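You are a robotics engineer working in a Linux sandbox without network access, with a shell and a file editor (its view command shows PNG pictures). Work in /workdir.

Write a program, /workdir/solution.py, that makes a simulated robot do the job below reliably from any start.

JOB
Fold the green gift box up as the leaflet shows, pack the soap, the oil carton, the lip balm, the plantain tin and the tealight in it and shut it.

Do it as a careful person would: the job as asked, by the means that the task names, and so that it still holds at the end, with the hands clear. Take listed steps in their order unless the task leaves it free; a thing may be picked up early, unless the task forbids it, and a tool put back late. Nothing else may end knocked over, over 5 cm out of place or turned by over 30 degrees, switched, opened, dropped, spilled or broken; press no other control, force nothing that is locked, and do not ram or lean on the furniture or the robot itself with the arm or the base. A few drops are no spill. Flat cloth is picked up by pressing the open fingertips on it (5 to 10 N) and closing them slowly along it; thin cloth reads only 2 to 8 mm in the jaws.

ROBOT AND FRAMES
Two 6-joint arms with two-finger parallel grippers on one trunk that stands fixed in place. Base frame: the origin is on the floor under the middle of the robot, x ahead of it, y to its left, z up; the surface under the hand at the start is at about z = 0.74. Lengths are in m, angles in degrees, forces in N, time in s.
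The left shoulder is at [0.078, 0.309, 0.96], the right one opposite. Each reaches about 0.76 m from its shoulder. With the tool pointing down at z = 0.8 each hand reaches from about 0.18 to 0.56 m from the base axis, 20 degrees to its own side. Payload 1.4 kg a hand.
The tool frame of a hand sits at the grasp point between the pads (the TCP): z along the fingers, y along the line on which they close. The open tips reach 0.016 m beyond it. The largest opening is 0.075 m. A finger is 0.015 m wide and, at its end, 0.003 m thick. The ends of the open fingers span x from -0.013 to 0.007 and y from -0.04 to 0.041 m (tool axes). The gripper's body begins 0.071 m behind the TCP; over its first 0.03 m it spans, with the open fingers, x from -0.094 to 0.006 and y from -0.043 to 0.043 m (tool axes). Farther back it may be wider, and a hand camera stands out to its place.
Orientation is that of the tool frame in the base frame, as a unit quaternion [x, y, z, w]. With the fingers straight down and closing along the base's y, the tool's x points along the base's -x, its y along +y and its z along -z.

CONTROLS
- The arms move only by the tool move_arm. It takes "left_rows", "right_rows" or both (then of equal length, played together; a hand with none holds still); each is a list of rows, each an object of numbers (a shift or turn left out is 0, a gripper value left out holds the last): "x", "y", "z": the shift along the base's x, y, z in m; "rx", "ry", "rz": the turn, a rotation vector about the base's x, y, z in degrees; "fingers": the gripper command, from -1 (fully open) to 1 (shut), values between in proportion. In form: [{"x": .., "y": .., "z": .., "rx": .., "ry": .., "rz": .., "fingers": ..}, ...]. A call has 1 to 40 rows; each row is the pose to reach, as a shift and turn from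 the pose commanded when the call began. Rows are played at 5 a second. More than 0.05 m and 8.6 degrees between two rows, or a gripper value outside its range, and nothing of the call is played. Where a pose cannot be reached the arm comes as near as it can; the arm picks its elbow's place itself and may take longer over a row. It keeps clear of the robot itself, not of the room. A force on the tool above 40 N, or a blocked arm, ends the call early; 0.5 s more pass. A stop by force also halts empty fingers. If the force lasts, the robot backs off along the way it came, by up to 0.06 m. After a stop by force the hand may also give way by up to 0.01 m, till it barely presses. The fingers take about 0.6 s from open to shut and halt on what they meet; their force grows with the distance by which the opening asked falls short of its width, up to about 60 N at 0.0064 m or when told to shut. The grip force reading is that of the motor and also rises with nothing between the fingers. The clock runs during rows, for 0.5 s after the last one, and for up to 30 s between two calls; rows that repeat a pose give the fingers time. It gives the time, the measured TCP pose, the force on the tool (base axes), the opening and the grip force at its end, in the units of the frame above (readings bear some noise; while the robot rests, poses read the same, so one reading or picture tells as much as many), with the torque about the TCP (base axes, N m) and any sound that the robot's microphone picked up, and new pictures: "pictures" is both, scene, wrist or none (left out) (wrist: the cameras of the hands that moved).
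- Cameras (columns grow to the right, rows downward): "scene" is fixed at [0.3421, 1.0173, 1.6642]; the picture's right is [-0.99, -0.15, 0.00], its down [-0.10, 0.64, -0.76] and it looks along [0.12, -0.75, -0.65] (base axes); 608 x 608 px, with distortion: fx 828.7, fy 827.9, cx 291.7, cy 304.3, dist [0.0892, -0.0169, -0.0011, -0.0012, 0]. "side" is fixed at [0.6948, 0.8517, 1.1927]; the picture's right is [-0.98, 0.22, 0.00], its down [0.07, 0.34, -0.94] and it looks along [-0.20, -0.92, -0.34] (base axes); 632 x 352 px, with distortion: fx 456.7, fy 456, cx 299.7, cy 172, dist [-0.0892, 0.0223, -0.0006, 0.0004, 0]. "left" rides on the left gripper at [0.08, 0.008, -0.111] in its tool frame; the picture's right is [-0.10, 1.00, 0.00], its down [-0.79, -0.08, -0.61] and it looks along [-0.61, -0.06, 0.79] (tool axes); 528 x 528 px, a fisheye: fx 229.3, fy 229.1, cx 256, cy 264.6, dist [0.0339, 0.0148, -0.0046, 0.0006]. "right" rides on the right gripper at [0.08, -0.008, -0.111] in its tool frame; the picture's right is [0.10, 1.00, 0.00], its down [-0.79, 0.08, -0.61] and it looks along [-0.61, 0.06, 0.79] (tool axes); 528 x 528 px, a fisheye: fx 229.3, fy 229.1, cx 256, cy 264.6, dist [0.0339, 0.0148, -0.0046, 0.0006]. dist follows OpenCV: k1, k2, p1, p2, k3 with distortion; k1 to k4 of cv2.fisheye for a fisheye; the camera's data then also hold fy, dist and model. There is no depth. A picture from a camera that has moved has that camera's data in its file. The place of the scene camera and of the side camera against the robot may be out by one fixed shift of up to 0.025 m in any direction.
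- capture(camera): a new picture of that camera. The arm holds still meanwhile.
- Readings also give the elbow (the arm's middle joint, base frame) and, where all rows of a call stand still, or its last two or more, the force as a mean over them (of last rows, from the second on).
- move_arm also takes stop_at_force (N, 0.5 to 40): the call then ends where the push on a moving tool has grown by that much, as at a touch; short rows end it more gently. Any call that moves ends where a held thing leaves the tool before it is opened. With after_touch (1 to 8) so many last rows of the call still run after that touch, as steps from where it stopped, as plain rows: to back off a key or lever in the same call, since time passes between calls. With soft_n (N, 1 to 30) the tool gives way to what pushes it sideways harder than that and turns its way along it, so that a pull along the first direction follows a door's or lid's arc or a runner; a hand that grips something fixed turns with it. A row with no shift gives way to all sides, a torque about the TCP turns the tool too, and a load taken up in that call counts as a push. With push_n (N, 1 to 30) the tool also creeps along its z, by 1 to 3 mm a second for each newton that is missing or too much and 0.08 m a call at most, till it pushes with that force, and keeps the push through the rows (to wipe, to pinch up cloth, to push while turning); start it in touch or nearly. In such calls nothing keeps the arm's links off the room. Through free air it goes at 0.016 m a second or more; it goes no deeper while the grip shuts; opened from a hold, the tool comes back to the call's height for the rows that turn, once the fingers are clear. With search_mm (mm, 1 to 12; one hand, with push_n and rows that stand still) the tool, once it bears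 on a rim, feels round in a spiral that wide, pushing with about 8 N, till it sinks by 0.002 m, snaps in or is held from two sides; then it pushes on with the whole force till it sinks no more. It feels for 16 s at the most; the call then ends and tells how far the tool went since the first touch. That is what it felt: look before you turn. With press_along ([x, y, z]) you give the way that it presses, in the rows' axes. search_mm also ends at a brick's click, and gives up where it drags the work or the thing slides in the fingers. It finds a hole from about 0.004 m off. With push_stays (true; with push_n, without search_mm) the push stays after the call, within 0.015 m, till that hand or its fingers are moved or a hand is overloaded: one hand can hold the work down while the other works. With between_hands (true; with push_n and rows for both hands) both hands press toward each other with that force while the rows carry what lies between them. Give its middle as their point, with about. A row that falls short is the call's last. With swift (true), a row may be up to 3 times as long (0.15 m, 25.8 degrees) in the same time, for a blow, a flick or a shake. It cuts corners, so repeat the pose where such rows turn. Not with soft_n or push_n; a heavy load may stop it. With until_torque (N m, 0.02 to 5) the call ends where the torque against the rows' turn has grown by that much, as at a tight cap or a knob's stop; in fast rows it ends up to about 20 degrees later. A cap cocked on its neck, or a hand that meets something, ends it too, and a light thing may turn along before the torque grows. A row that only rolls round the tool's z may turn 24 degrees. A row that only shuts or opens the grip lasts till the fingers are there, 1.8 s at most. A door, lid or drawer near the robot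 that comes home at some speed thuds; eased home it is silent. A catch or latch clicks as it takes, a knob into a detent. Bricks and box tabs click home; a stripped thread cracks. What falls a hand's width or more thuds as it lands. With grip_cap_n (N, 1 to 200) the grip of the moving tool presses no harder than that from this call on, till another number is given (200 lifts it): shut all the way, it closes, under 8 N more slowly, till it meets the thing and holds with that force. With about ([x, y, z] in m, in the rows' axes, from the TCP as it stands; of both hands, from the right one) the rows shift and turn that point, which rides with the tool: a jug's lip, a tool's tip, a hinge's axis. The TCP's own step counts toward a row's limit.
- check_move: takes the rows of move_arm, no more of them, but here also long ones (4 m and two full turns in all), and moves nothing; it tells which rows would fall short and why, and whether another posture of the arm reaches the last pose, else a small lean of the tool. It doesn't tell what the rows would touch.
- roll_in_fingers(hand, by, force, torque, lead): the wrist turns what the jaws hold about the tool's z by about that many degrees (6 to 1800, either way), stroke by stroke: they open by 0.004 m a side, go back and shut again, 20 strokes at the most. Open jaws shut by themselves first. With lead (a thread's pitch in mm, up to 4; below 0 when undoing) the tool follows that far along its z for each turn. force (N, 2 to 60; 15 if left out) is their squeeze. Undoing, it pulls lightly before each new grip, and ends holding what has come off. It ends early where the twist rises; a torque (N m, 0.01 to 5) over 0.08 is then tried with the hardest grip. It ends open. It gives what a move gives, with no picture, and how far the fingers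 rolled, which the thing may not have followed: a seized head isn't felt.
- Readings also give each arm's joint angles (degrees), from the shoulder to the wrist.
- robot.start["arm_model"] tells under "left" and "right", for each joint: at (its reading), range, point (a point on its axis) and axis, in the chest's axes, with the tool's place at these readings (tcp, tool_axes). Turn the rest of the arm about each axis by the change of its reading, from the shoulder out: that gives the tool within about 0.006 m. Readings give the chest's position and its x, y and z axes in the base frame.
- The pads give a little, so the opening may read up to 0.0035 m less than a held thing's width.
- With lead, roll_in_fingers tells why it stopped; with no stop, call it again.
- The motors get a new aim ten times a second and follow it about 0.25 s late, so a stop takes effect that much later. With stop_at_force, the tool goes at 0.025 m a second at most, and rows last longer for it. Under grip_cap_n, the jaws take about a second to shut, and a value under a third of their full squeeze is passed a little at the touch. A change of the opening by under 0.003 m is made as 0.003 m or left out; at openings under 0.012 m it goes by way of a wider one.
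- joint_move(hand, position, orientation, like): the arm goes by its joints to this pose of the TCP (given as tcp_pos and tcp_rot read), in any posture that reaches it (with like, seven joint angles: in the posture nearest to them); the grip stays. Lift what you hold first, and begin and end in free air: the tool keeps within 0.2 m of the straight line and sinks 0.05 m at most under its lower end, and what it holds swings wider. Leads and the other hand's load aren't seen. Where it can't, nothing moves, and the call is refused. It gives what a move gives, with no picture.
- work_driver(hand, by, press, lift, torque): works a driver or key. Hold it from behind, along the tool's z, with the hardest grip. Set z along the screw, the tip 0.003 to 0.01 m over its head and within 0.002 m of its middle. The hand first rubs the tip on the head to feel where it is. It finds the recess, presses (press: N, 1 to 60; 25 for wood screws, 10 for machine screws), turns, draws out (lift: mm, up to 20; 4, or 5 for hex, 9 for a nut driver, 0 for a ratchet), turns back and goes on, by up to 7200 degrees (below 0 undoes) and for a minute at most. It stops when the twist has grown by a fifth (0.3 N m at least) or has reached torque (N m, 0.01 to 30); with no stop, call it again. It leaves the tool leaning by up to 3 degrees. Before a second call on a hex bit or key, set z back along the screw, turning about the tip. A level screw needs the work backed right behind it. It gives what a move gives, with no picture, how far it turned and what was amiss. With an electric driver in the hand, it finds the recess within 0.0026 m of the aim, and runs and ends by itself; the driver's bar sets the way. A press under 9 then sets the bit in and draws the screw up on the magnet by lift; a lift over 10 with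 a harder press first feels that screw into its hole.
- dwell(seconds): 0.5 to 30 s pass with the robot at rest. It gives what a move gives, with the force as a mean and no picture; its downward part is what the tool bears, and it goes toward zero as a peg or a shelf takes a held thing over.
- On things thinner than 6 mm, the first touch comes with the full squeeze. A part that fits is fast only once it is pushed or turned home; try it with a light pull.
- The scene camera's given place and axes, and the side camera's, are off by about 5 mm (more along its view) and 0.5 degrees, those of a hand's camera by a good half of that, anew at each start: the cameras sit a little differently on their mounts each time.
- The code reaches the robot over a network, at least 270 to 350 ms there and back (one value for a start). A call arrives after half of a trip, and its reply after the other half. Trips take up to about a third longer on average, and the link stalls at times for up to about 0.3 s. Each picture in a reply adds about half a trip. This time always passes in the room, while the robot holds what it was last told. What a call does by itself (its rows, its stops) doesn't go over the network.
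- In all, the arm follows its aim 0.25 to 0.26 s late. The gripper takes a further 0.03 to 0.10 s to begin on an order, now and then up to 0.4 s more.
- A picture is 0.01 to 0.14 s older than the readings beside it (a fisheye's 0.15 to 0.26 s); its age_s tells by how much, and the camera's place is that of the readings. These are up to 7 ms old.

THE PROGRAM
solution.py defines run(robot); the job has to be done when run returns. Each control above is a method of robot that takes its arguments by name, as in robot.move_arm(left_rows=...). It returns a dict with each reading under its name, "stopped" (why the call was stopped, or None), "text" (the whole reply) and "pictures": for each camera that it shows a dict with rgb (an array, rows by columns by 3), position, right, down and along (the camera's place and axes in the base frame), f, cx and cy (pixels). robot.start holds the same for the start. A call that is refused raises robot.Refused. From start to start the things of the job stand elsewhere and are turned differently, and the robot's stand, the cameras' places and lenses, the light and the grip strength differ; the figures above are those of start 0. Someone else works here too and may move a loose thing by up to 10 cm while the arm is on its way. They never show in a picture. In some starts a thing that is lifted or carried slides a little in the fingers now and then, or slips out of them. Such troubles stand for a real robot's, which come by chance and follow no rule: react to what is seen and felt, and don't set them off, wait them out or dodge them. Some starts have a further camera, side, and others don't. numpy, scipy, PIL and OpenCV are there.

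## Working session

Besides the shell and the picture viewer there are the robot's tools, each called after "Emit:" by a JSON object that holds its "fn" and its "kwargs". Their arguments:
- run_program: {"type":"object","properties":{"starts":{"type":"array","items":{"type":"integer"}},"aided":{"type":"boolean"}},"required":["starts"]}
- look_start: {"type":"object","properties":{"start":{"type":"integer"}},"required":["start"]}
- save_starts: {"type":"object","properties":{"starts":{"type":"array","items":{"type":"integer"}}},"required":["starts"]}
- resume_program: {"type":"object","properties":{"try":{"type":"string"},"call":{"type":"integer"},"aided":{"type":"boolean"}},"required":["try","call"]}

Start 0 reads:
time: 0.0
left_tcp_pos: [0.2835, 0.4351, 0.9491]
left_tcp_rot: [-0.004, 1.0, 0.0, -0.007]
left_ft_force: [0.6, 0.2, 0.5]
left_moment: [0.04, -0.03, -0.03]
left_width: 0.075
left_gripper_force: 0.0
left_joint angles: [-26.7, 7.1, 0.0, 104.3, 69.3, 90.3, -26.3]
left_elbow: [0.1069, 0.3241, 1.2219]
right_tcp_pos: [0.3403, -0.2011, 0.975]
right_tcp_rot: [-0.003, 1.0, 0.0, 0.002]
right_ft_force: [-0.7, 0.0, 0.1]
right_moment: [0.0, -0.01, -0.01]
right_width: 0.075
right_gripper_force: 0.0
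right_joint angles: [17.0, 14.4, 0.0, 89.3, 76.0, 90.1, 16.7]
right_elbow: [0.142, -0.275, 1.2159]
chest position: [0.0, -0.0001, 0.96]
chest axes: [[1.0, -0.0004, 0.0], [0.0004, 1.0, 0.0], [0.0, 0.0, 1.0]]
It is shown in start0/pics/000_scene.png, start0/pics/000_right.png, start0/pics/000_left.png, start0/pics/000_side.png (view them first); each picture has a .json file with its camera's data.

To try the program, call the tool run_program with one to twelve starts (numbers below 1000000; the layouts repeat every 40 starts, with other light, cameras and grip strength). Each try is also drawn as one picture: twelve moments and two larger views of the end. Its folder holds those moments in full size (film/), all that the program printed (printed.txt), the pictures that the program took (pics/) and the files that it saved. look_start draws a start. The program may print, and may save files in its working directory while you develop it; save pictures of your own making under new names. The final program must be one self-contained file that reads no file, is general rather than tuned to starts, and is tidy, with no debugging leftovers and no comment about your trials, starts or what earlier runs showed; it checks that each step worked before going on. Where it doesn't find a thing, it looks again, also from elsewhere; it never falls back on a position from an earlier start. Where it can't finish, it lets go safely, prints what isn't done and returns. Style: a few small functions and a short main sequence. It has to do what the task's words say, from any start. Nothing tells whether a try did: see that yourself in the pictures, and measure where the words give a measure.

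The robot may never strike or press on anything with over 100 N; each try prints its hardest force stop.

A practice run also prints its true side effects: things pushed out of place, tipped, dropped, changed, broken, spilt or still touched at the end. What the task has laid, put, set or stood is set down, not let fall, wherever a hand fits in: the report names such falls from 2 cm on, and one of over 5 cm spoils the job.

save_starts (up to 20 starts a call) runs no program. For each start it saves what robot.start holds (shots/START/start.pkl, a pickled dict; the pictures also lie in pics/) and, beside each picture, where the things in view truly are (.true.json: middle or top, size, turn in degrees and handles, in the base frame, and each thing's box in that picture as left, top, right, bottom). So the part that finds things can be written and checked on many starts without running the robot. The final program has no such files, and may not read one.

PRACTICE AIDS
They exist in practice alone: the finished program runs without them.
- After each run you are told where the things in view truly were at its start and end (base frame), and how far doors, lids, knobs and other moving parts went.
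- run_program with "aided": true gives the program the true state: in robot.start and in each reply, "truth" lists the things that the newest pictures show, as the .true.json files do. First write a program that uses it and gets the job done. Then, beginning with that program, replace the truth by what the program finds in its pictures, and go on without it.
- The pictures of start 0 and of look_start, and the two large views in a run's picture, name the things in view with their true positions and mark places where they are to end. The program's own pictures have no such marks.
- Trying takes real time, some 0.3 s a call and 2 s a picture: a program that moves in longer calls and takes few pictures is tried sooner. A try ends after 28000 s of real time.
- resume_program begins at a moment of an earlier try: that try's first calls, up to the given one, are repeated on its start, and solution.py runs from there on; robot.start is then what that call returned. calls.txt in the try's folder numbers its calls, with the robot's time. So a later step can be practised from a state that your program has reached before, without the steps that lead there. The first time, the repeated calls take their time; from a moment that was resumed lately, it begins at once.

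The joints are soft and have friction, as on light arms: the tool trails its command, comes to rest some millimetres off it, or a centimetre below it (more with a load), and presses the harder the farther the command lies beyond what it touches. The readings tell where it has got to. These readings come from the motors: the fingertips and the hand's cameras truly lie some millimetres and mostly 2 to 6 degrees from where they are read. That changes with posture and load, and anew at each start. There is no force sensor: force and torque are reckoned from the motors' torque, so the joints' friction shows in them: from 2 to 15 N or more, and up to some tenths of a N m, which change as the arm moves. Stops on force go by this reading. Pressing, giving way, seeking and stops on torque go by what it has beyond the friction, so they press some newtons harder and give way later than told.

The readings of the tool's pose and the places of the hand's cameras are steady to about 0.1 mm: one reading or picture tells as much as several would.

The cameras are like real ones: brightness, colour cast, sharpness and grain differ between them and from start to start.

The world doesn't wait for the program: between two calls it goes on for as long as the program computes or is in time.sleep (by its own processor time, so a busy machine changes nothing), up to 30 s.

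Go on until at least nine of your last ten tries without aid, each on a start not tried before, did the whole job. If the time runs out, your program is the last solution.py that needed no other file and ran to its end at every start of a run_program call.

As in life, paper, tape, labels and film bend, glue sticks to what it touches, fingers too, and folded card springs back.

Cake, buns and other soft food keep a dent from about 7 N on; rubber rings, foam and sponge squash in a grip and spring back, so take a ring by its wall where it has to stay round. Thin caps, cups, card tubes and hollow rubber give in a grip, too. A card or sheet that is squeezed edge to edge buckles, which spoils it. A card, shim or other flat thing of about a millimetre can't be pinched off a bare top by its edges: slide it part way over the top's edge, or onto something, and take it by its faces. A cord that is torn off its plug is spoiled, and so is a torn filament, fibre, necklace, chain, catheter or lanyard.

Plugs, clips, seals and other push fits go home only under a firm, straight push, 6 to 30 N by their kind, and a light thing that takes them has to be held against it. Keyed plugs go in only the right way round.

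```bash
cd /workdir; ls -laR . | head -60; cat start0/pics/*.json; nproc; free -g; python3 -V; pip list 2>/dev/null
```

```text
.:
total 16
drwxr-xr-x  4 agent agent 4096 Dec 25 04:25 .
drwxr-xr-x 22 root  root  4096 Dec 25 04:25 ..
drwxr-xr-x  2 agent agent 4096 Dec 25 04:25 pics
drwxr-xr-x  3 agent agent 4096 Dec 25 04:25 start0

./pics:
total 8
drwxr-xr-x 2 agent agent 4096 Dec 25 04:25 .
drwxr-xr-x 4 agent agent 4096 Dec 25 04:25 ..

./start0:
total 12
drwxr-xr-x 3 agent agent 4096 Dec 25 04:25 .
drwxr-xr-x 4 agent agent 4096 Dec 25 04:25 ..
drwxr-xr-x 2 agent agent 4096 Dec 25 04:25 pics

./start0/pics:
total 1736
drwxr-xr-x 2 agent agent   4096 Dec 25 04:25 .
drwxr-xr-x 3 agent agent   4096 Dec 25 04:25 ..
-rw-r--r-- 1 agent agent    273 Jan  1  1970 000_left.json
-rw-r--r-- 1 agent agent 421658 Jan  1  1970 000_left.png
-rw-r--r-- 1 agent agent    275 Jan  1  1970 000_right.json
-rw-r--r-- 1 agent agent 362585 Jan  1  1970 000_right.png
-rw-r--r-- 1 agent agent    278 Jan  1  1970 000_scene.json
-rw-r--r-- 1 agent agent 606513 Jan  1  1970 000_scene.png
-rw-r--r-- 1 agent agent    274 Jan  1  1970 000_side.json
-rw-r--r-- 1 agent agent 352545 Jan  1  1970 000_side.png
{"position": [0.205, 0.4421, 1.0619], "right": [0.089, 0.9961, -0.0018], "down": [0.7958, -0.0701, 0.6016], "along": [0.5991, -0.055, -0.7988], "f": 229.3, "cx": 256.0, "cy": 264.6, "fy": 229.1, "dist": [0.0339, 0.0148, -0.0046, 0.0006], "model": "fisheye", "age_s": 0.232}{"position": [0.2595, -0.2097, 1.0856], "right": [-0.1025, 0.9948, -0.0003], "down": [0.7845, 0.081, 0.6149], "along": [0.6117, 0.0628, -0.7886], "f": 229.3, "cx": 256.0, "cy": 264.6, "fy": 229.1, "dist": [0.0339, 0.0148, -0.0046, 0.0006], "model": "fisheye", "age_s": 0.163}{"position": [0.3421, 1.0173, 1.6642], "right": [-0.9879,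 -0.155, 0.0], "down": [-0.1002, 0.6387, -0.7629], "along": [0.1183, -0.7537, -0.6465], "f": 828.7, "cx": 291.7, "cy": 304.3, "fy": 827.9, "dist": [0.0892, -0.0169, -0.0011, -0.0012, 0], "model": "radial", "age_s": 0.069}{"position": [0.6948, 0.8517, 1.1927], "right": [-0.976, 0.2176, 0.0], "down": [0.0749, 0.3358, -0.939], "along": [-0.2043, -0.9164, -0.344], "f": 456.7, "cx": 299.7, "cy": 172.0, "fy": 456.0, "dist": [-0.0892, 0.0223, -0.0006, 0.0004, 0], "model": "radial", "age_s": 0.091}2
               total        used        free      shared  buff/cache   available
Mem:               3           0           3           0           0           3
Swap:              0           0           0
Python 3.13.15
```

View /workdir/start0/pics/000_scene.png

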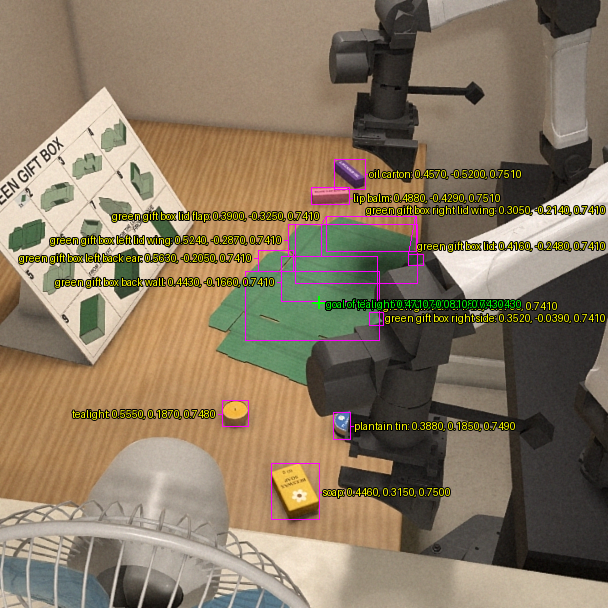

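View /workdir/start0/pics/000_right.png

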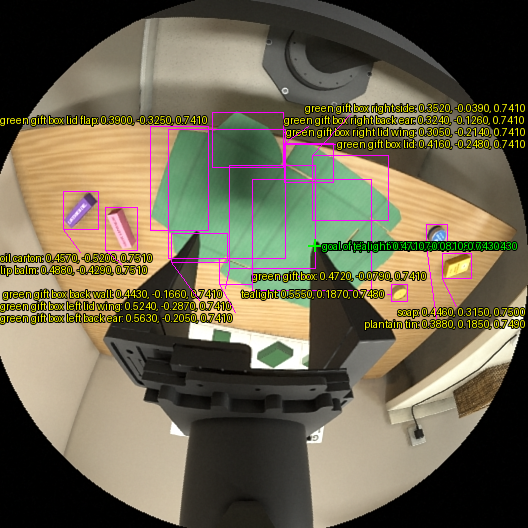

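View /workdir/start0/pics/000_left.png

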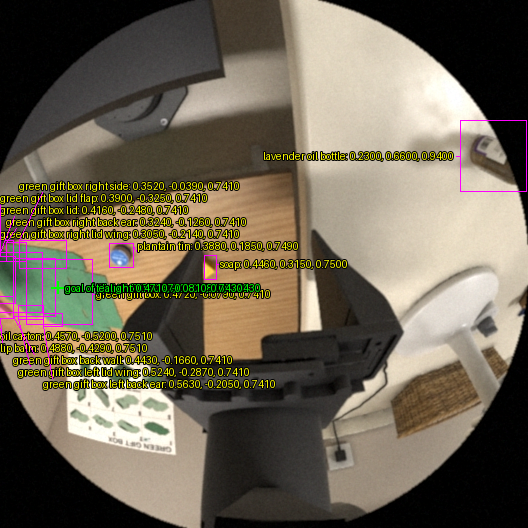

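View /workdir/start0/pics/000_side.png

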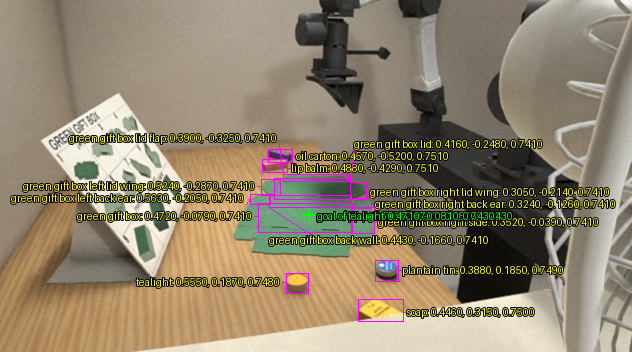

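Emit:
{"fn": "save_starts", "kwargs": {"starts": [0,1,2,3,4,5,6,7,8,9,10,11,12,13,14,15,16,17,18,19]}}

```text
shots/0: start.pkl, pics/000_scene.true.json, pics/000_right.true.json, pics/000_left.true.json, pics/000_side.true.json
shots/1: start.pkl, pics/000_scene.true.json, pics/000_right.true.json, pics/000_left.true.json, pics/000_side.true.json
shots/2: start.pkl, pics/000_scene.true.json, pics/000_right.true.json, pics/000_left.true.json, pics/000_side.true.json
shots/3: start.pkl, pics/000_scene.true.json, pics/000_right.true.json, pics/000_left.true.json, pics/000_side.true.json
shots/4: start.pkl, pics/000_scene.true.json, pics/000_right.true.json, pics/000_left.true.json, pics/000_side.true.json
shots/5: start.pkl, pics/000_scene.true.json, pics/000_right.true.json, pics/000_left.true.json, pics/000_side.true.json
shots/6: start.pkl, pics/000_scene.true.json, pics/000_right.true.json, pics/000_left.true.json, pics/000_side.true.json
shots/7: start.pkl, pics/000_scene.true.json, pics/000_right.true.json, pics/000_left.true.json, pics/000_side.true.json
shots/8: start.pkl, pics/000_scene.true.json, pics/000_right.true.json, pics/000_left.true.json, pics/000_side.true.json
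shots/9: start.pkl, pics/000_scene.true.json, pics/000_right.true.json, pics/000_left.true.json, pics/000_side.true.json
shots/10: start.pkl, pics/000_scene.true.json, pics/000_right.true.json, pics/000_left.true.json, pics/000_side.true.json
shots/11: start.pkl, pics/000_scene.true.json, pics/000_right.true.json, pics/000_left.true.json, pics/000_side.true.json
shots/12: start.pkl, pics/000_scene.true.json, pics/000_right.true.json, pics/000_left.true.json, pics/000_side.true.json
shots/13: start.pkl, pics/000_scene.true.json, pics/000_right.true.json, pics/000_left.true.json, pics/000_side.true.json
shots/14: start.pkl, pics/000_scene.true.json, pics/000_right.true.json, pics/000_left.true.json, pics/000_side.true.json
shots/15: start.pkl, pics/000_scene.true.json, pics/000_right.true.json, pics/000_left.true.json, pics/000_side.true.json
shots/16: start.pkl, pics/000_scene.true.json, pics/000_right.true.json, pics/000_left.true.json, pics/000_side.true.json
shots/17: start.pkl, pics/000_scene.true.json, pics/000_right.true.json, pics/000_left.true.json, pics/000_side.true.json
shots/18: start.pkl, pics/000_scene.true.json, pics/000_right.true.json, pics/000_left.true.json, pics/000_side.true.json
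shots/19: start.pkl, pics/000_scene.true.json, pics/000_right.true.json, pics/000_left.true.json, pics/000_side.true.json
```

```bash
cd /workdir; ls -R shots/0; for f in shots/0/pics/*.true.json; do echo $f; cat $f; echo; done; python3 -c "
import pickle
s=pickle.load(open('shots/0/start.pkl','rb'))
for k,v in s.items():
    if k=='pictures': print({a:{c:(d if c!='rgb' else d.shape) for c,d in b.items()} for a,b in v.items()})
    else: print(k, v)
"
```

```text
shots/0:
pics
start.pkl

shots/0/pics:
000_left.json
000_left.png
000_left.true.json
000_right.json
000_right.png
000_right.true.json
000_scene.json
000_scene.png
000_scene.true.json
000_side.json
000_side.png
000_side.true.json
shots/0/pics/000_left.true.json
{"time_s": 0.0, "things": [{"name": "green gift box", "centre": [0.472, -0.079, 0.741], "size": [0.203, 0.133, 0.003], "yaw": 162.0, "tilt": 0, "foot_top_z": [0.74, 0.743], "box": [26, 259, 92, 324]}, {"name": "soap", "centre": [0.446, 0.315, 0.75], "size": [0.044, 0.07, 0.021], "yaw": 31.0, "tilt": 0, "foot_top_z": [0.74, 0.761], "box": [204, 255, 216, 279]}, {"name": "green gift box inside", "top": [0.471, -0.081, 0.743], "size": [0.176, 0.096], "yaw": 162.0}, {"name": "oil carton", "centre": [0.457, -0.52, 0.751], "size": [0.023, 0.084, 0.022], "yaw": 39.0, "tilt": 0, "foot_top_z": [0.74, 0.762], "box": [-19, 292, -7, 312]}, {"name": "lip balm", "centre": [0.488, -0.429, 0.751], "size": [0.023, 0.074, 0.022], "yaw": 105.0, "tilt": 0, "foot_top_z": [0.74, 0.762], "box": [-9, 296, 13, 318]}, {"name": "plantain tin", "centre": [0.388, 0.185, 0.749], "size": [0.04, 0.04, 0.019], "yaw": -114.0, "tilt": 0, "foot_top_z": [0.74, 0.759], "box": [109, 243, 133, 267]}, {"name": "tealight", "centre": [0.555, 0.187, 0.748], "size": [0.038, 0.038, 0.017], "yaw": -119.0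, "tilt": 0, "foot_top_z": [0.74, 0.757]}, {"name": "lavender oil bottle", "centre": [0.23, 0.66, 0.94], "size": [0.032, 0.032, 0.08], "yaw": -140.0, "tilt": 0, "foot_top_z": [0.9, 0.98], "box": [460, 120, 526, 191]}, {"name": "green gift box right lid wing", "centre": [0.305, -0.214, 0.741], "handles": [[0.288, -0.22, 0.741]], "moves": "turns", "axis": [0.32, 0.95, 0.0], "pivot": [0.324, -0.217, 0.741], "now": 0.0, "shut_open": [90.0, 0.0], "box": [-15, 240, 13, 261]}, {"name": "green gift box right back ear", "centre": [0.324, -0.126, 0.741], "handles": [[0.321, -0.147, 0.741]], "moves": "turns", "axis": [-0.95, 0.32, 0.0], "pivot": [0.332, -0.099, 0.741], "now": 0.0, "shut_open": [90.0, 0.0], "box": [6, 242, 26, 261]}, {"name": "green gift box lid", "centre": [0.416, -0.248, 0.741], "moves": "turns", "axis": [-0.95, 0.32, 0.0], "pivot": [0.435, -0.189, 0.741], "now": -0.0, "shut_open": [90.0, 0.0], "box": [-13, 252, 42, 312]}, {"name": "green gift box back wall", "centre": [0.443, -0.166, 0.741], "moves": "turns", "axis": [-0.95, 0.32, 0.0], "pivot": [0.451, -0.143, 0.741], "now": -0.0, "shut_open": [90.0, 0.0], "box": [13, 258, 55, 316]}, {"name": "green gift box lid flap", "centre": [0.39, -0.325, 0.741], "handles": [[0.386, -0.337, 0.741]], "moves": "turns", "axis": [-0.95, 0.32, 0.0], "pivot": [0.396, -0.306, 0.741], "now": 0.0, "shut_open": [90.0, 0.0], "box": [-18, 256, 15, 303]}, {"name": "green gift box right side", "centre": [0.352, -0.039, 0.741], "moves": "turns", "axis": [0.32, 0.95, 0.0], "pivot": [0.376, -0.047, 0.741], "now": 0.0, "shut_open": [90.0, 0.0], "box": [19, 240, 66, 268]}, {"name": "green gift box left lid wing", "centre": [0.524, -0.287, 0.741], "handles": [[0.534, -0.302, 0.741]], "moves": "turns", "axis": [-0.32, -0.95, 0.0], "pivot": [0.508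, -0.278, 0.741], "now": 0.0, "shut_open": [90.0, 0.0], "box": [18, 305, 43, 319]}, {"name": "green gift box left back ear", "centre": [0.563, -0.205, 0.741], "handles": [[0.547, -0.222, 0.741]], "moves": "turns", "axis": [-0.95, 0.32, 0.0], "pivot": [0.572, -0.18, 0.741], "now": 0.0, "shut_open": [90.0, 0.0], "box": [43, 313, 62, 326]}]}
shots/0/pics/000_right.true.json
{"time_s": 0.0, "things": [{"name": "green gift box", "centre": [0.472, -0.079, 0.741], "size": [0.203, 0.133, 0.003], "yaw": 162.0, "tilt": 0, "foot_top_z": [0.74, 0.743], "box": [252, 179, 371, 290]}, {"name": "soap", "centre": [0.446, 0.315, 0.75], "size": [0.044, 0.07, 0.021], "yaw": 31.0, "tilt": 0, "foot_top_z": [0.74, 0.761], "box": [442, 253, 471, 278]}, {"name": "green gift box inside", "top": [0.471, -0.081, 0.743], "size": [0.176, 0.096], "yaw": 162.0}, {"name": "oil carton", "centre": [0.457, -0.52, 0.751], "size": [0.023, 0.084, 0.022], "yaw": 39.0, "tilt": 0, "foot_top_z": [0.74, 0.762], "box": [63, 191, 98, 229]}, {"name": "lip balm", "centre": [0.488, -0.429, 0.751], "size": [0.023, 0.074, 0.022], "yaw": 105.0, "tilt": 0, "foot_top_z": [0.74, 0.762], "box": [105, 207, 137, 250]}, {"name": "plantain tin", "centre": [0.388, 0.185, 0.749], "size": [0.04, 0.04, 0.019], "yaw": -114.0, "tilt": 0, "foot_top_z": [0.74, 0.759], "box": [426, 224, 447, 246]}, {"name": "tealight", "centre": [0.555, 0.187, 0.748], "size": [0.038, 0.038, 0.017], "yaw": -119.0, "tilt": 0, "foot_top_z": [0.74, 0.757], "box": [391, 284, 407, 301]}, {"name": "lavender oil bottle", "centre": [0.23, 0.66, 0.94], "size": [0.032, 0.032, 0.08], "yaw": -140.0, "tilt": 0, "foot_top_z": [0.9, 0.98]}, {"name": "green gift box right lid wing", "centre": [0.305, -0.214, 0.741], "handles": [[0.288, -0.22, 0.741]], "moves": "turns", "axis":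 [0.32, 0.95, 0.0], "pivot": [0.324, -0.217, 0.741], "now": 0.0, "shut_open": [90.0, 0.0], "box": [212, 112, 283, 167]}, {"name": "green gift box right back ear", "centre": [0.324, -0.126, 0.741], "handles": [[0.321, -0.147, 0.741]], "moves": "turns", "axis": [-0.95, 0.32, 0.0], "pivot": [0.332, -0.099, 0.741], "now": 0.0, "shut_open": [90.0, 0.0], "box": [284, 143, 333, 182]}, {"name": "green gift box lid", "centre": [0.416, -0.248, 0.741], "moves": "turns", "axis": [-0.95, 0.32, 0.0], "pivot": [0.435, -0.189, 0.741], "now": -0.0, "shut_open": [90.0, 0.0], "box": [168, 129, 285, 258]}, {"name": "green gift box back wall", "centre": [0.443, -0.166, 0.741], "moves": "turns", "axis": [-0.95, 0.32, 0.0], "pivot": [0.451, -0.143, 0.741], "now": -0.0, "shut_open": [90.0, 0.0], "box": [229, 165, 315, 268]}, {"name": "green gift box lid flap", "centre": [0.39, -0.325, 0.741], "handles": [[0.386, -0.337, 0.741]], "moves": "turns", "axis": [-0.95, 0.32, 0.0], "pivot": [0.396, -0.306, 0.741], "now": 0.0, "shut_open": [90.0, 0.0], "box": [150, 126, 208, 230]}, {"name": "green gift box right side", "centre": [0.352, -0.039, 0.741], "moves": "turns", "axis": [0.32, 0.95, 0.0], "pivot": [0.376, -0.047, 0.741], "now": 0.0, "shut_open": [90.0, 0.0], "box": [312, 155, 388, 220]}, {"name": "green gift box left lid wing", "centre": [0.524, -0.287, 0.741], "handles": [[0.534, -0.302, 0.741]], "moves": "turns", "axis": [-0.32, -0.95, 0.0], "pivot": [0.508, -0.278, 0.741], "now": 0.0, "shut_open": [90.0, 0.0], "box": [171, 233, 227, 262]}, {"name": "green gift box left back ear", "centre": [0.563, -0.205, 0.741], "handles": [[0.547, -0.222, 0.741]], "moves": "turns", "axis": [-0.95, 0.32, 0.0], "pivot": [0.572, -0.18, 0.741], "now": 0.0, "shut_open": [90.0, 0.0], "box": [219, 258, 252, 284]}]}
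shots/0/pics/000_scene.true.json
{"time_s": 0.0, "things": [{"name": "green gift box", "centre": [0.472, -0.079, 0.741], "size": [0.203, 0.133, 0.003], "yaw": 162.0, "tilt": 0, "foot_top_z": [0.74, 0.743], "box": [245, 271, 379, 340]}, {"name": "soap", "centre": [0.446, 0.315, 0.75], "size": [0.044, 0.07, 0.021], "yaw": 31.0, "tilt": 0, "foot_top_z": [0.74, 0.761], "box": [271, 463, 319, 519]}, {"name": "green gift box inside", "top": [0.471, -0.081, 0.743], "size": [0.176, 0.096], "yaw": 162.0}, {"name": "oil carton", "centre": [0.457, -0.52, 0.751], "size": [0.023, 0.084, 0.022], "yaw": 39.0, "tilt": 0, "foot_top_z": [0.74, 0.762], "box": [334, 159, 365, 189]}, {"name": "lip balm", "centre": [0.488, -0.429, 0.751], "size": [0.023, 0.074, 0.022], "yaw": 105.0, "tilt": 0, "foot_top_z": [0.74, 0.762], "box": [311, 187, 349, 204]}, {"name": "plantain tin", "centre": [0.388, 0.185, 0.749], "size": [0.04, 0.04, 0.019], "yaw": -114.0, "tilt": 0, "foot_top_z": [0.74, 0.759], "box": [333, 412, 350, 439]}, {"name": "tealight", "centre": [0.555, 0.187, 0.748], "size": [0.038, 0.038, 0.017], "yaw": -119.0, "tilt": 0, "foot_top_z": [0.74, 0.757], "box": [222, 400, 248, 426]}, {"name": "lavender oil bottle", "centre": [0.23, 0.66, 0.94], "size": [0.032, 0.032, 0.08], "yaw": -140.0, "tilt": 0, "foot_top_z": [0.9, 0.98]}, {"name": "green gift box right lid wing", "centre": [0.305, -0.214, 0.741], "handles": [[0.288, -0.22, 0.741]], "moves": "turns", "axis": [0.32, 0.95, 0.0], "pivot": [0.324, -0.217, 0.741], "now": 0.0, "shut_open": [90.0, 0.0], "box": [408, 254, 423, 265]}, {"name": "green gift box right back ear", "centre": [0.324, -0.126, 0.741], "handles": [[0.321, -0.147, 0.741]], "moves": "turns", "axis": [-0.95, 0.32, 0.0], "pivot": [0.332, -0.099, 0.741], "now": 0.0, "shut_open":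 [90.0, 0.0]}, {"name": "green gift box lid", "centre": [0.416, -0.248, 0.741], "moves": "turns", "axis": [-0.95, 0.32, 0.0], "pivot": [0.435, -0.189, 0.741], "now": -0.0, "shut_open": [90.0, 0.0], "box": [295, 224, 417, 283]}, {"name": "green gift box back wall", "centre": [0.443, -0.166, 0.741], "moves": "turns", "axis": [-0.95, 0.32, 0.0], "pivot": [0.451, -0.143, 0.741], "now": -0.0, "shut_open": [90.0, 0.0], "box": [281, 256, 377, 301]}, {"name": "green gift box lid flap", "centre": [0.39, -0.325, 0.741], "handles": [[0.386, -0.337, 0.741]], "moves": "turns", "axis": [-0.95, 0.32, 0.0], "pivot": [0.396, -0.306, 0.741], "now": 0.0, "shut_open": [90.0, 0.0], "box": [326, 216, 416, 251]}, {"name": "green gift box right side", "centre": [0.352, -0.039, 0.741], "moves": "turns", "axis": [0.32, 0.95, 0.0], "pivot": [0.376, -0.047, 0.741], "now": 0.0, "shut_open": [90.0, 0.0], "box": [369, 312, 383, 325]}, {"name": "green gift box left lid wing", "centre": [0.524, -0.287, 0.741], "handles": [[0.534, -0.302, 0.741]], "moves": "turns", "axis": [-0.32, -0.95, 0.0], "pivot": [0.508, -0.278, 0.741], "now": 0.0, "shut_open": [90.0, 0.0], "box": [288, 224, 321, 256]}, {"name": "green gift box left back ear", "centre": [0.563, -0.205, 0.741], "handles": [[0.547, -0.222, 0.741]], "moves": "turns", "axis": [-0.95, 0.32, 0.0], "pivot": [0.572, -0.18, 0.741], "now": 0.0, "shut_open": [90.0, 0.0], "box": [258, 250, 293, 271]}]}
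shots/0/pics/000_side.true.json
{"time_s": 0.0, "things": [{"name": "green gift box", "centre": [0.472, -0.079, 0.741], "size": [0.203, 0.133, 0.003], "yaw": 162.0, "tilt": 0, "foot_top_z": [0.74, 0.743], "box": [258, 203, 352, 232]}, {"name": "soap", "centre": [0.446, 0.315, 0.75], "size": [0.044, 0.07, 0.021], "yaw": 31.0, "tilt": 0, "foot_top_z": [0.74, 0.761], "box": [358, 299, 403, 321]}, {"name": "green gift box inside", "top": [0.471, -0.081, 0.743], "size": [0.176, 0.096], "yaw": 162.0}, {"name": "oil carton", "centre": [0.457, -0.52, 0.751], "size": [0.023, 0.084, 0.022], "yaw": 39.0, "tilt": 0, "foot_top_z": [0.74, 0.762], "box": [268, 149, 292, 162]}, {"name": "lip balm", "centre": [0.488, -0.429, 0.751], "size": [0.023, 0.074, 0.022], "yaw": 105.0, "tilt": 0, "foot_top_z": [0.74, 0.762], "box": [262, 159, 287, 172]}, {"name": "plantain tin", "centre": [0.388, 0.185, 0.749], "size": [0.04, 0.04, 0.019], "yaw": -114.0, "tilt": 0, "foot_top_z": [0.74, 0.759], "box": [375, 260, 398, 281]}, {"name": "tealight", "centre": [0.555, 0.187, 0.748], "size": [0.038, 0.038, 0.017], "yaw": -119.0, "tilt": 0, "foot_top_z": [0.74, 0.757], "box": [286, 273, 308, 293]}, {"name": "lavender oil bottle", "centre": [0.23, 0.66, 0.94], "size": [0.032, 0.032, 0.08], "yaw": -140.0, "tilt": 0, "foot_top_z": [0.9, 0.98]}, {"name": "green gift box right lid wing", "centre": [0.305, -0.214, 0.741], "handles": [[0.288, -0.22, 0.741]], "moves": "turns", "axis": [0.32, 0.95, 0.0], "pivot": [0.324, -0.217, 0.741], "now": 0.0, "shut_open": [90.0, 0.0], "box": [350, 182, 366, 199]}, {"name": "green gift box right back ear", "centre": [0.324, -0.126, 0.741], "handles": [[0.321, -0.147, 0.741]], "moves": "turns", "axis": [-0.95, 0.32, 0.0], "pivot": [0.332, -0.099, 0.741], "now": 0.0, "shut_open":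 [90.0, 0.0], "box": [353, 198, 371, 208]}, {"name": "green gift box lid", "centre": [0.416, -0.248, 0.741], "moves": "turns", "axis": [-0.95, 0.32, 0.0], "pivot": [0.435, -0.189, 0.741], "now": -0.0, "shut_open": [90.0, 0.0], "box": [274, 178, 350, 199]}, {"name": "green gift box back wall", "centre": [0.443, -0.166, 0.741], "moves": "turns", "axis": [-0.95, 0.32, 0.0], "pivot": [0.451, -0.143, 0.741], "now": -0.0, "shut_open": [90.0, 0.0], "box": [269, 195, 351, 207]}, {"name": "green gift box lid flap", "centre": [0.39, -0.325, 0.741], "handles": [[0.386, -0.337, 0.741]], "moves": "turns", "axis": [-0.95, 0.32, 0.0], "pivot": [0.396, -0.306, 0.741], "now": 0.0, "shut_open": [90.0, 0.0], "box": [283, 174, 348, 181]}, {"name": "green gift box right side", "centre": [0.352, -0.039, 0.741], "moves": "turns", "axis": [0.32, 0.95, 0.0], "pivot": [0.376, -0.047, 0.741], "now": 0.0, "shut_open": [90.0, 0.0], "box": [351, 207, 374, 233]}, {"name": "green gift box left lid wing", "centre": [0.524, -0.287, 0.741], "handles": [[0.534, -0.302, 0.741]], "moves": "turns", "axis": [-0.32, -0.95, 0.0], "pivot": [0.508, -0.278, 0.741], "now": 0.0, "shut_open": [90.0, 0.0], "box": [261, 179, 280, 195]}, {"name": "green gift box left back ear", "centre": [0.563, -0.205, 0.741], "handles": [[0.547, -0.222, 0.741]], "moves": "turns", "axis": [-0.95, 0.32, 0.0], "pivot": [0.572, -0.18, 0.741], "now": 0.0, "shut_open": [90.0, 0.0], "box": [250, 194, 270, 204]}]}
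stopped None
text time: 0.0
left_tcp_pos: [0.2835, 0.4351, 0.9491]
left_tcp_rot: [-0.004, 1.0, 0.0, -0.007]
left_ft_force: [0.6, 0.2, 0.5]
left_moment: [0.04, -0.03, -0.03]
left_width: 0.075
left_gripper_force: 0.0
left_joint angles: [-26.7, 7.1, 0.0, 104.3, 69.3, 90.3, -26.3]
left_elbow: [0.1069, 0.3241, 1.2219]
right_tcp_pos: [0.3403, -0.2011, 0.975]
right_tcp_rot: [-0.003, 1.0, 0.0, 0.002]
right_ft_force: [-0.7, 0.0, 0.1]
right_moment: [0.0, -0.01, -0.01]
right_width: 0.075
right_gripper_force: 0.0
right_joint angles: [17.0, 14.4, 0.0, 89.3, 76.0, 90.1, 16.7]
right_elbow: [0.142, -0.275, 1.2159]
chest position: [0.0, -0.0001, 0.96]
chest axes: [[1.0, -0.0004, 0.0], [0.0004, 1.0, 0.0], [0.0, 0.0, 1.0]]
time 0.0
left_tcp_pos [0.2835, 0.4351, 0.9491]
left_tcp_rot [-0.004, 1.0, 0.0, -0.007]
left_ft_force [0.6, 0.2, 0.5]
left_moment [0.04, -0.03, -0.03]
left_width 0.075
left_gripper_force 0.0
left_joint angles [-26.7, 7.1, 0.0, 104.3, 69.3, 90.3, -26.3]
left_elbow [0.1069, 0.3241, 1.2219]
right_tcp_pos [0.3403, -0.2011, 0.975]
right_tcp_rot [-0.003, 1.0, 0.0, 0.002]
right_ft_force [-0.7, 0.0, 0.1]
right_moment [0.0, -0.01, -0.01]
right_width 0.075
right_gripper_force 0.0
right_joint angles [17.0, 14.4, 0.0, 89.3, 76.0, 90.1, 16.7]
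right_elbow [0.142, -0.275, 1.2159]
chest position [0.0, -0.0001, 0.96]
chest axes [[1.0, -0.0004, 0.0], [0.0004, 1.0, 0.0], [0.0, 0.0, 1.0]]
{'scene': {'position': array([0.3421, 1.0173, 1.6642]), 'right': array([-0.9879, -0.155 ,  0.    ]), 'down': array([-0.1002,  0.6387, -0.7629]), 'along': array([ 0.1183, -0.7537, -0.6465]), 'f': 828.7, 'cx': 291.7, 'cy': 304.3, 'fy': 827.9, 'dist': array([ 0.0892, -0.0169, -0.0011, -0.0012,  0.    ]), 'model': 'radial', 'age_s': 0.069, 'rgb': (608, 608, 3)}, 'right': {'position': array([ 0.2595, -0.2097,  1.0856]), 'right': array([-1.025e-01,  9.948e-01, -3.000e-04]), 'down': array([0.7845, 0.081 , 0.6149]), 'along': array([ 0.6117,  0.0628, -0.7886]), 'f': 229.3, 'cx': 256.0, 'cy': 264.6, 'fy': 229.1, 'dist': array([ 0.0339,  0.0148, -0.0046,  0.0006]), 'model': 'fisheye', 'age_s': 0.163, 'rgb': (528, 528, 3)}, 'left': {'position': array([0.205 , 0.4421, 1.0619]), 'right': array([ 0.089 ,  0.9961, -0.0018]), 'down': array([ 0.7958, -0.0701,  0.6016]), 'along': array([ 0.5991, -0.055 , -0.7988]), 'f': 229.3, 'cx': 256.0, 'cy': 264.6, 'fy': 229.1, 'dist': array([ 0.0339,  0.0148, -0.0046,  0.0006]), 'model': 'fisheye', 'age_s': 0.232, 'rgb': (528, 528, 3)}, 'side': {'position': array([0.6948, 0.8517, 1.1927]), 'right': array([-0.976 ,  0.2176,  0.    ]), 'down': array([ 0.0749,  0.3358, -0.939 ]), 'along': array([-0.2043, -0.9164, -0.344 ]), 'f': 456.7, 'cx': 299.7, 'cy': 172.0, 'fy': 456.0, 'dist': array([-0.0892,  0.0223, -0.0006,  0.0004,  0.    ]), 'model': 'radial', 'age_s': 0.091, 'rgb': (352, 632, 3)}}
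arm_model {'left': {'at': [-26.73, 7.06, 0.0, 104.29, 69.33, 90.32, -26.26], 'range': [[-148.0, 173.0], [-88.0, 118.0], [0.0, 0.0], [2.0, 175.0], [-88.0, 88.0], [2.0, 178.0], [-118.0, 118.0]], 'point': [[0.06, 0.3, -0.0409], [0.0779, 0.309, 0.0], [0.0779, 0.309, 0.0], [0.1069, 0.3236, 0.262], [0.3302, 0.436, 0.2287], [0.3646, 0.4534, 0.1542], [0.3289, 0.4356, 0.1194]], 'axis': [[0.0, 0.0, -1.0], [-0.4498, 0.8931, 0.0], [0.0, 0.0, 0.0], [-0.4498, 0.8931, 0.0], [-0.4498, 0.8931, 0.0], [0.8931, 0.4498, -0.0119], [0.0131, 0.0004, 0.9999]], 'slides': [False, False, False, False, False, False, False], 'tcp': [0.2832, 0.4352, -0.011], 'tool_axes': [[-0.9999, -0.0082, 0.0131], [-0.0082, 1.0, -0.0003], [-0.0131, -0.0004, -0.9999]]}, 'right': {'at': [17.02, 14.43, 0.0, 89.34, 76.02, 90.06, 16.74], 'range': [[-148.0, 173.0], [-88.0, 118.0], [0.0, 0.0], [2.0, 175.0], [-88.0, 88.0], [2.0, 178.0], [-118.0, 118.0]], 'point': [[0.06, -0.3, -0.0409], [0.0791, -0.2941, 0.0], [0.0791, -0.2941, 0.0], [0.142, -0.2749, 0.2557], [0.3832, -0.201, 0.2557], [0.4212, -0.1894, 0.1818], [0.3836, -0.201, 0.1464]], 'axis': [[0.0, 0.0, 1.0], [-0.2928, 0.9562, 0.0], [0.0, 0.0, 0.0], [-0.2928, 0.9562, 0.0], [-0.2928, 0.9562, 0.0], [-0.9562, -0.2928, -0.0038], [0.0039, 0.0002, -1.0]], 'slides': [False, False, False, False, False, False, False], 'tcp': [0.3401, -0.2012, 0.0152], 'tool_axes': [[-1.0, -0.005, -0.0039], [-0.005, 1.0, 0.0001], [0.0039, 0.0002, -1.0]]}}
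```

Emit:
{"fn": "save_starts", "kwargs": {"starts": [20,21,22,23,24,25,26,27,28,29,30,31,32,33,34,35,36,37,38,39]}}

```text
shots/20: start.pkl, pics/000_scene.true.json, pics/000_right.true.json, pics/000_left.true.json, pics/000_side.true.json
shots/21: start.pkl, pics/000_scene.true.json, pics/000_right.true.json, pics/000_left.true.json, pics/000_side.true.json
shots/22: start.pkl, pics/000_scene.true.json, pics/000_right.true.json, pics/000_left.true.json, pics/000_side.true.json
shots/23: start.pkl, pics/000_scene.true.json, pics/000_right.true.json, pics/000_left.true.json, pics/000_side.true.json
shots/24: start.pkl, pics/000_scene.true.json, pics/000_right.true.json, pics/000_left.true.json, pics/000_side.true.json
shots/25: start.pkl, pics/000_scene.true.json, pics/000_right.true.json, pics/000_left.true.json, pics/000_side.true.json
shots/26: start.pkl, pics/000_scene.true.json, pics/000_right.true.json, pics/000_left.true.json, pics/000_side.true.json
shots/27: start.pkl, pics/000_scene.true.json, pics/000_right.true.json, pics/000_left.true.json, pics/000_side.true.json
shots/28: start.pkl, pics/000_scene.true.json, pics/000_right.true.json, pics/000_left.true.json, pics/000_side.true.json
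shots/29: start.pkl, pics/000_scene.true.json, pics/000_right.true.json, pics/000_left.true.json, pics/000_side.true.json
shots/30: start.pkl, pics/000_scene.true.json, pics/000_right.true.json, pics/000_left.true.json, pics/000_side.true.json
shots/31: start.pkl, pics/000_scene.true.json, pics/000_right.true.json, pics/000_left.true.json, pics/000_side.true.json
shots/32: start.pkl, pics/000_scene.true.json, pics/000_right.true.json, pics/000_left.true.json, pics/000_side.true.json
shots/33: start.pkl, pics/000_scene.true.json, pics/000_right.true.json, pics/000_left.true.json, pics/000_side.true.json
shots/34: start.pkl, pics/000_scene.true.json, pics/000_right.true.json, pics/000_left.true.json, pics/000_side.true.json
shots/35: start.pkl, pics/000_scene.true.json, pics/000_right.true.json, pics/000_left.true.json, pics/000_side.true.json
shots/36: start.pkl, pics/000_scene.true.json, pics/000_right.true.json, pics/000_left.true.json, pics/000_side.true.json
shots/37: start.pkl, pics/000_scene.true.json, pics/000_right.true.json, pics/000_left.true.json, pics/000_side.true.json
shots/38: start.pkl, pics/000_scene.true.json, pics/000_right.true.json, pics/000_left.true.json, pics/000_side.true.json
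shots/39: start.pkl, pics/000_scene.true.json, pics/000_right.true.json, pics/000_left.true.json, pics/000_side.true.json
```

```bash
cd /workdir; mkdir -p v; cat > mont.py <<'E'
import sys, cv2, numpy as np
def mont(files, cols, size=None, labels=None):
    ims=[cv2.imread(f) if isinstance(f,str) else f for f in files]
    if size: ims=[cv2.resize(i,(size,int(size*i.shape[0]/i.shape[1])),interpolation=cv2.INTER_AREA if size<i.shape[1] else cv2.INTER_CUBIC) for i in ims]
    h=max(i.shape[0] for i in ims); w=max(i.shape[1] for i in ims)
    rows=(len(ims)+cols-1)//cols
    out=np.zeros((rows*h,cols*w,3),np.uint8)
    for k,i in enumerate(ims):
        r,c=divmod(k,cols); out[r*h:r*h+i.shape[0],c*w:c*w+i.shape[1]]=i
        if labels: cv2.putText(out,str(labels[k]),(c*w+4,r*h+16),0,0.55,(0,255,255),2)
    return out
E
python3 -c "
from mont import *
import json
cv2.imwrite('v/a.png',mont([f'shots/{i}/pics/000_scene.png' for i in range(20)],5,320,list(range(20))))
for i in range(40):
    t={x['name']:x for c in ['scene','right','left','side'] for x in json.load(open(f'shots/{i}/pics/000_{c}.true.json'))['things']}
    b=t['green gift box']
    print(i,b['centre'][:2],b['size'],b['yaw'],'|',' '.join(f\"{n[:4]}({t[n]['centre'][0]:.2f},{t[n]['centre'][1]:.2f})\" for n in ['soap','oil carton','lip balm','plantain tin','tealight'] if n in t))
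"
```

```text
0 [0.472, -0.079] [0.203, 0.133, 0.003] 162.0 | soap(0.45,0.32) oil (0.46,-0.52) lip (0.49,-0.43) plan(0.39,0.18) teal(0.56,0.19)
1 [0.49, -0.077] [0.203, 0.133, 0.003] 173.0 | soap(0.44,0.28) oil (0.47,-0.49) lip (0.50,-0.42) plan(0.42,0.17) teal(0.49,0.17)
2 [0.429, -0.002] [0.203, 0.133, 0.003] -174.0 | soap(0.37,0.37) oil (0.33,-0.41) lip (0.35,-0.32) plan(0.35,0.29) teal(0.45,0.28)
3 [0.477, 0.001] [0.203, 0.133, 0.003] 172.0 | soap(0.41,0.37) oil (0.40,-0.38) lip (0.39,-0.32) plan(0.34,0.29) teal(0.49,0.30)
4 [0.455, 0.0] [0.203, 0.133, 0.003] 166.0 | soap(0.39,0.38) oil (0.41,-0.37) lip (0.44,-0.31) plan(0.36,0.27) teal(0.48,0.29)
5 [0.418, -0.017] [0.203, 0.133, 0.003] 167.0 | soap(0.39,0.38) oil (0.41,-0.45) lip (0.44,-0.37) plan(0.40,0.25) teal(0.46,0.23)
6 [0.405, 0.042] [0.203, 0.133, 0.003] 171.0 | soap(0.37,0.43) oil (0.37,-0.36) lip (0.36,-0.27) plan(0.29,0.32) teal(0.41,0.34)
7 [0.479, 0.014] [0.203, 0.133, 0.003] -170.0 | soap(0.47,0.38) oil (0.46,-0.39) lip (0.44,-0.31) plan(0.40,0.30) teal(0.52,0.30)
8 [0.491, 0.003] [0.203, 0.133, 0.003] 169.0 | soap(0.47,0.40) oil (0.45,-0.39) lip (0.48,-0.33) plan(0.43,0.31) teal(0.56,0.33)
9 [0.495, 0.099] [0.203, 0.133, 0.003] 179.0 | soap(0.49,0.40) oil (0.49,-0.42) lip (0.51,-0.32) plan(0.48,0.32) teal(0.59,0.32)
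10 [0.368, 0.068] [0.203, 0.133, 0.003] -156.0 | soap(0.34,0.48) oil (0.35,-0.35) lip (0.35,-0.25) plan(0.32,0.37) teal(0.41,0.32)
11 [0.426, 0.08] [0.203, 0.133, 0.003] 171.0 | soap(0.40,0.39) oil (0.41,-0.36) lip (0.46,-0.28) plan(0.39,0.31) teal(0.49,0.30)
12 [0.411, -0.019] [0.203, 0.133, 0.003] -175.0 | soap(0.41,0.36) oil (0.39,-0.41) lip (0.41,-0.32) plan(0.39,0.24) teal(0.52,0.26)
13 [0.447, -0.054] [0.203, 0.133, 0.003] -163.0 | soap(0.45,0.32) oil (0.43,-0.44) lip (0.40,-0.38) plan(0.34,0.22) teal(0.50,0.24)
14 [0.489, -0.061] [0.203, 0.133, 0.003] 177.0 | soap(0.44,0.33) oil (0.48,-0.46) lip (0.49,-0.41) plan(0.41,0.22) teal(0.50,0.17)
15 [0.524, 0.043] [0.203, 0.133, 0.003] 167.0 | soap(0.50,0.34) oil (0.50,-0.43) lip (0.56,-0.34) plan(0.45,0.24) teal(0.61,0.26)
16 [0.435, 0.009] [0.203, 0.133, 0.003] 173.0 | soap(0.41,0.39) oil (0.39,-0.39) lip (0.39,-0.31) plan(0.34,0.30) teal(0.49,0.30)
17 [0.38, -0.008] [0.203, 0.133, 0.003] -177.0 | soap(0.38,0.38) oil (0.30,-0.48) lip (0.40,-0.37) plan(0.31,0.23) teal(0.42,0.27)
18 [0.461, 0.069] [0.203, 0.133, 0.003] -173.0 | soap(0.41,0.41) oil (0.47,-0.36) lip (0.48,-0.30) plan(0.41,0.30) teal(0.53,0.30)
19 [0.448, 0.008] [0.203, 0.133, 0.003] 174.0 | soap(0.42,0.36) oil (0.39,-0.41) lip (0.39,-0.33) plan(0.34,0.28) teal(0.50,0.29)
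20 [0.339, -0.024] [0.203, 0.133, 0.003] -164.0 | soap(0.30,0.31) oil (0.31,-0.47) lip (0.29,-0.37) plan(0.29,0.23) teal(0.39,0.22)
21 [0.422, 0.098] [0.203, 0.133, 0.003] -165.0 | soap(0.41,0.40) oil (0.43,-0.41) lip (0.44,-0.31) plan(0.34,0.32) teal(0.49,0.33)
22 [0.469, -0.05] [0.203, 0.133, 0.003] -180.0 | soap(0.47,0.31) oil (0.47,-0.50) lip (0.47,-0.42) plan(0.44,0.17) teal(0.54,0.19)
23 [0.318, 0.046] [0.203, 0.133, 0.003] -158.0 | soap(0.33,0.35) oil (0.31,-0.41) lip (0.30,-0.33) plan(0.24,0.26) teal(0.40,0.27)
24 [0.398, -0.106] [0.203, 0.133, 0.003] 156.0 | soap(0.34,0.31) oil (0.38,-0.52) lip (0.39,-0.41) plan(0.34,0.20) teal(0.46,0.23)
25 [0.42, 0.094] [0.203, 0.133, 0.003] 155.0 | soap(0.38,0.47) oil (0.39,-0.37) lip (0.45,-0.23) plan(0.38,0.35) teal(0.50,0.34)
26 [0.463, 0.074] [0.203, 0.133, 0.003] 179.0 | soap(0.46,0.39) oil (0.43,-0.42) lip (0.46,-0.29) plan(0.42,0.32) teal(0.55,0.33)
27 [0.434, -0.01] [0.203, 0.133, 0.003] 176.0 | soap(0.41,0.30) oil (0.40,-0.49) lip (0.40,-0.40) plan(0.42,0.22) teal(0.51,0.23)
28 [0.413, -0.029] [0.203, 0.133, 0.003] 174.0 | soap(0.34,0.36) oil (0.38,-0.43) lip (0.39,-0.36) plan(0.31,0.28) teal(0.44,0.28)
29 [0.331, 0.074] [0.203, 0.133, 0.003] 178.0 | soap(0.33,0.39) oil (0.30,-0.39) lip (0.32,-0.32) plan(0.24,0.28) teal(0.40,0.33)
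30 [0.381, 0.021] [0.203, 0.133, 0.003] 174.0 | soap(0.39,0.40) oil (0.37,-0.37) lip (0.36,-0.31) plan(0.37,0.31) teal(0.44,0.32)
31 [0.424, 0.103] [0.203, 0.133, 0.003] 173.0 | soap(0.42,0.40) oil (0.41,-0.40) lip (0.41,-0.29) plan(0.36,0.32) teal(0.47,0.32)
32 [0.47, -0.08] [0.203, 0.133, 0.003] -160.0 | soap(0.49,0.28) oil (0.45,-0.51) lip (0.45,-0.42) plan(0.40,0.22) teal(0.50,0.18)
33 [0.431, 0.047] [0.203, 0.133, 0.003] -179.0 | soap(0.39,0.41) oil (0.39,-0.39) lip (0.45,-0.29) plan(0.42,0.28) teal(0.50,0.33)
34 [0.405, 0.019] [0.203, 0.133, 0.003] 167.0 | soap(0.34,0.38) oil (0.38,-0.37) lip (0.34,-0.29) plan(0.37,0.28) teal(0.43,0.29)
35 [0.476, 0.052] [0.203, 0.133, 0.003] 179.0 | soap(0.46,0.38) oil (0.44,-0.41) lip (0.49,-0.32) plan(0.41,0.31) teal(0.53,0.29)
36 [0.394, -0.103] [0.203, 0.133, 0.003] 160.0 | soap(0.36,0.30) oil (0.37,-0.46) lip (0.39,-0.41) plan(0.29,0.23) teal(0.41,0.19)
37 [0.451, -0.033] [0.203, 0.133, 0.003] 168.0 | soap(0.41,0.35) oil (0.41,-0.45) lip (0.40,-0.37) plan(0.38,0.23) teal(0.51,0.26)
38 [0.477, 0.066] [0.203, 0.133, 0.003] -174.0 | soap(0.49,0.39) oil (0.48,-0.41) lip (0.48,-0.30) plan(0.43,0.29) teal(0.56,0.29)
39 [0.367, 0.033] [0.203, 0.133, 0.003] -177.0 | soap(0.37,0.43) oil (0.37,-0.42) lip (0.33,-0.30) plan(0.32,0.29) teal(0.44,0.27)
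```

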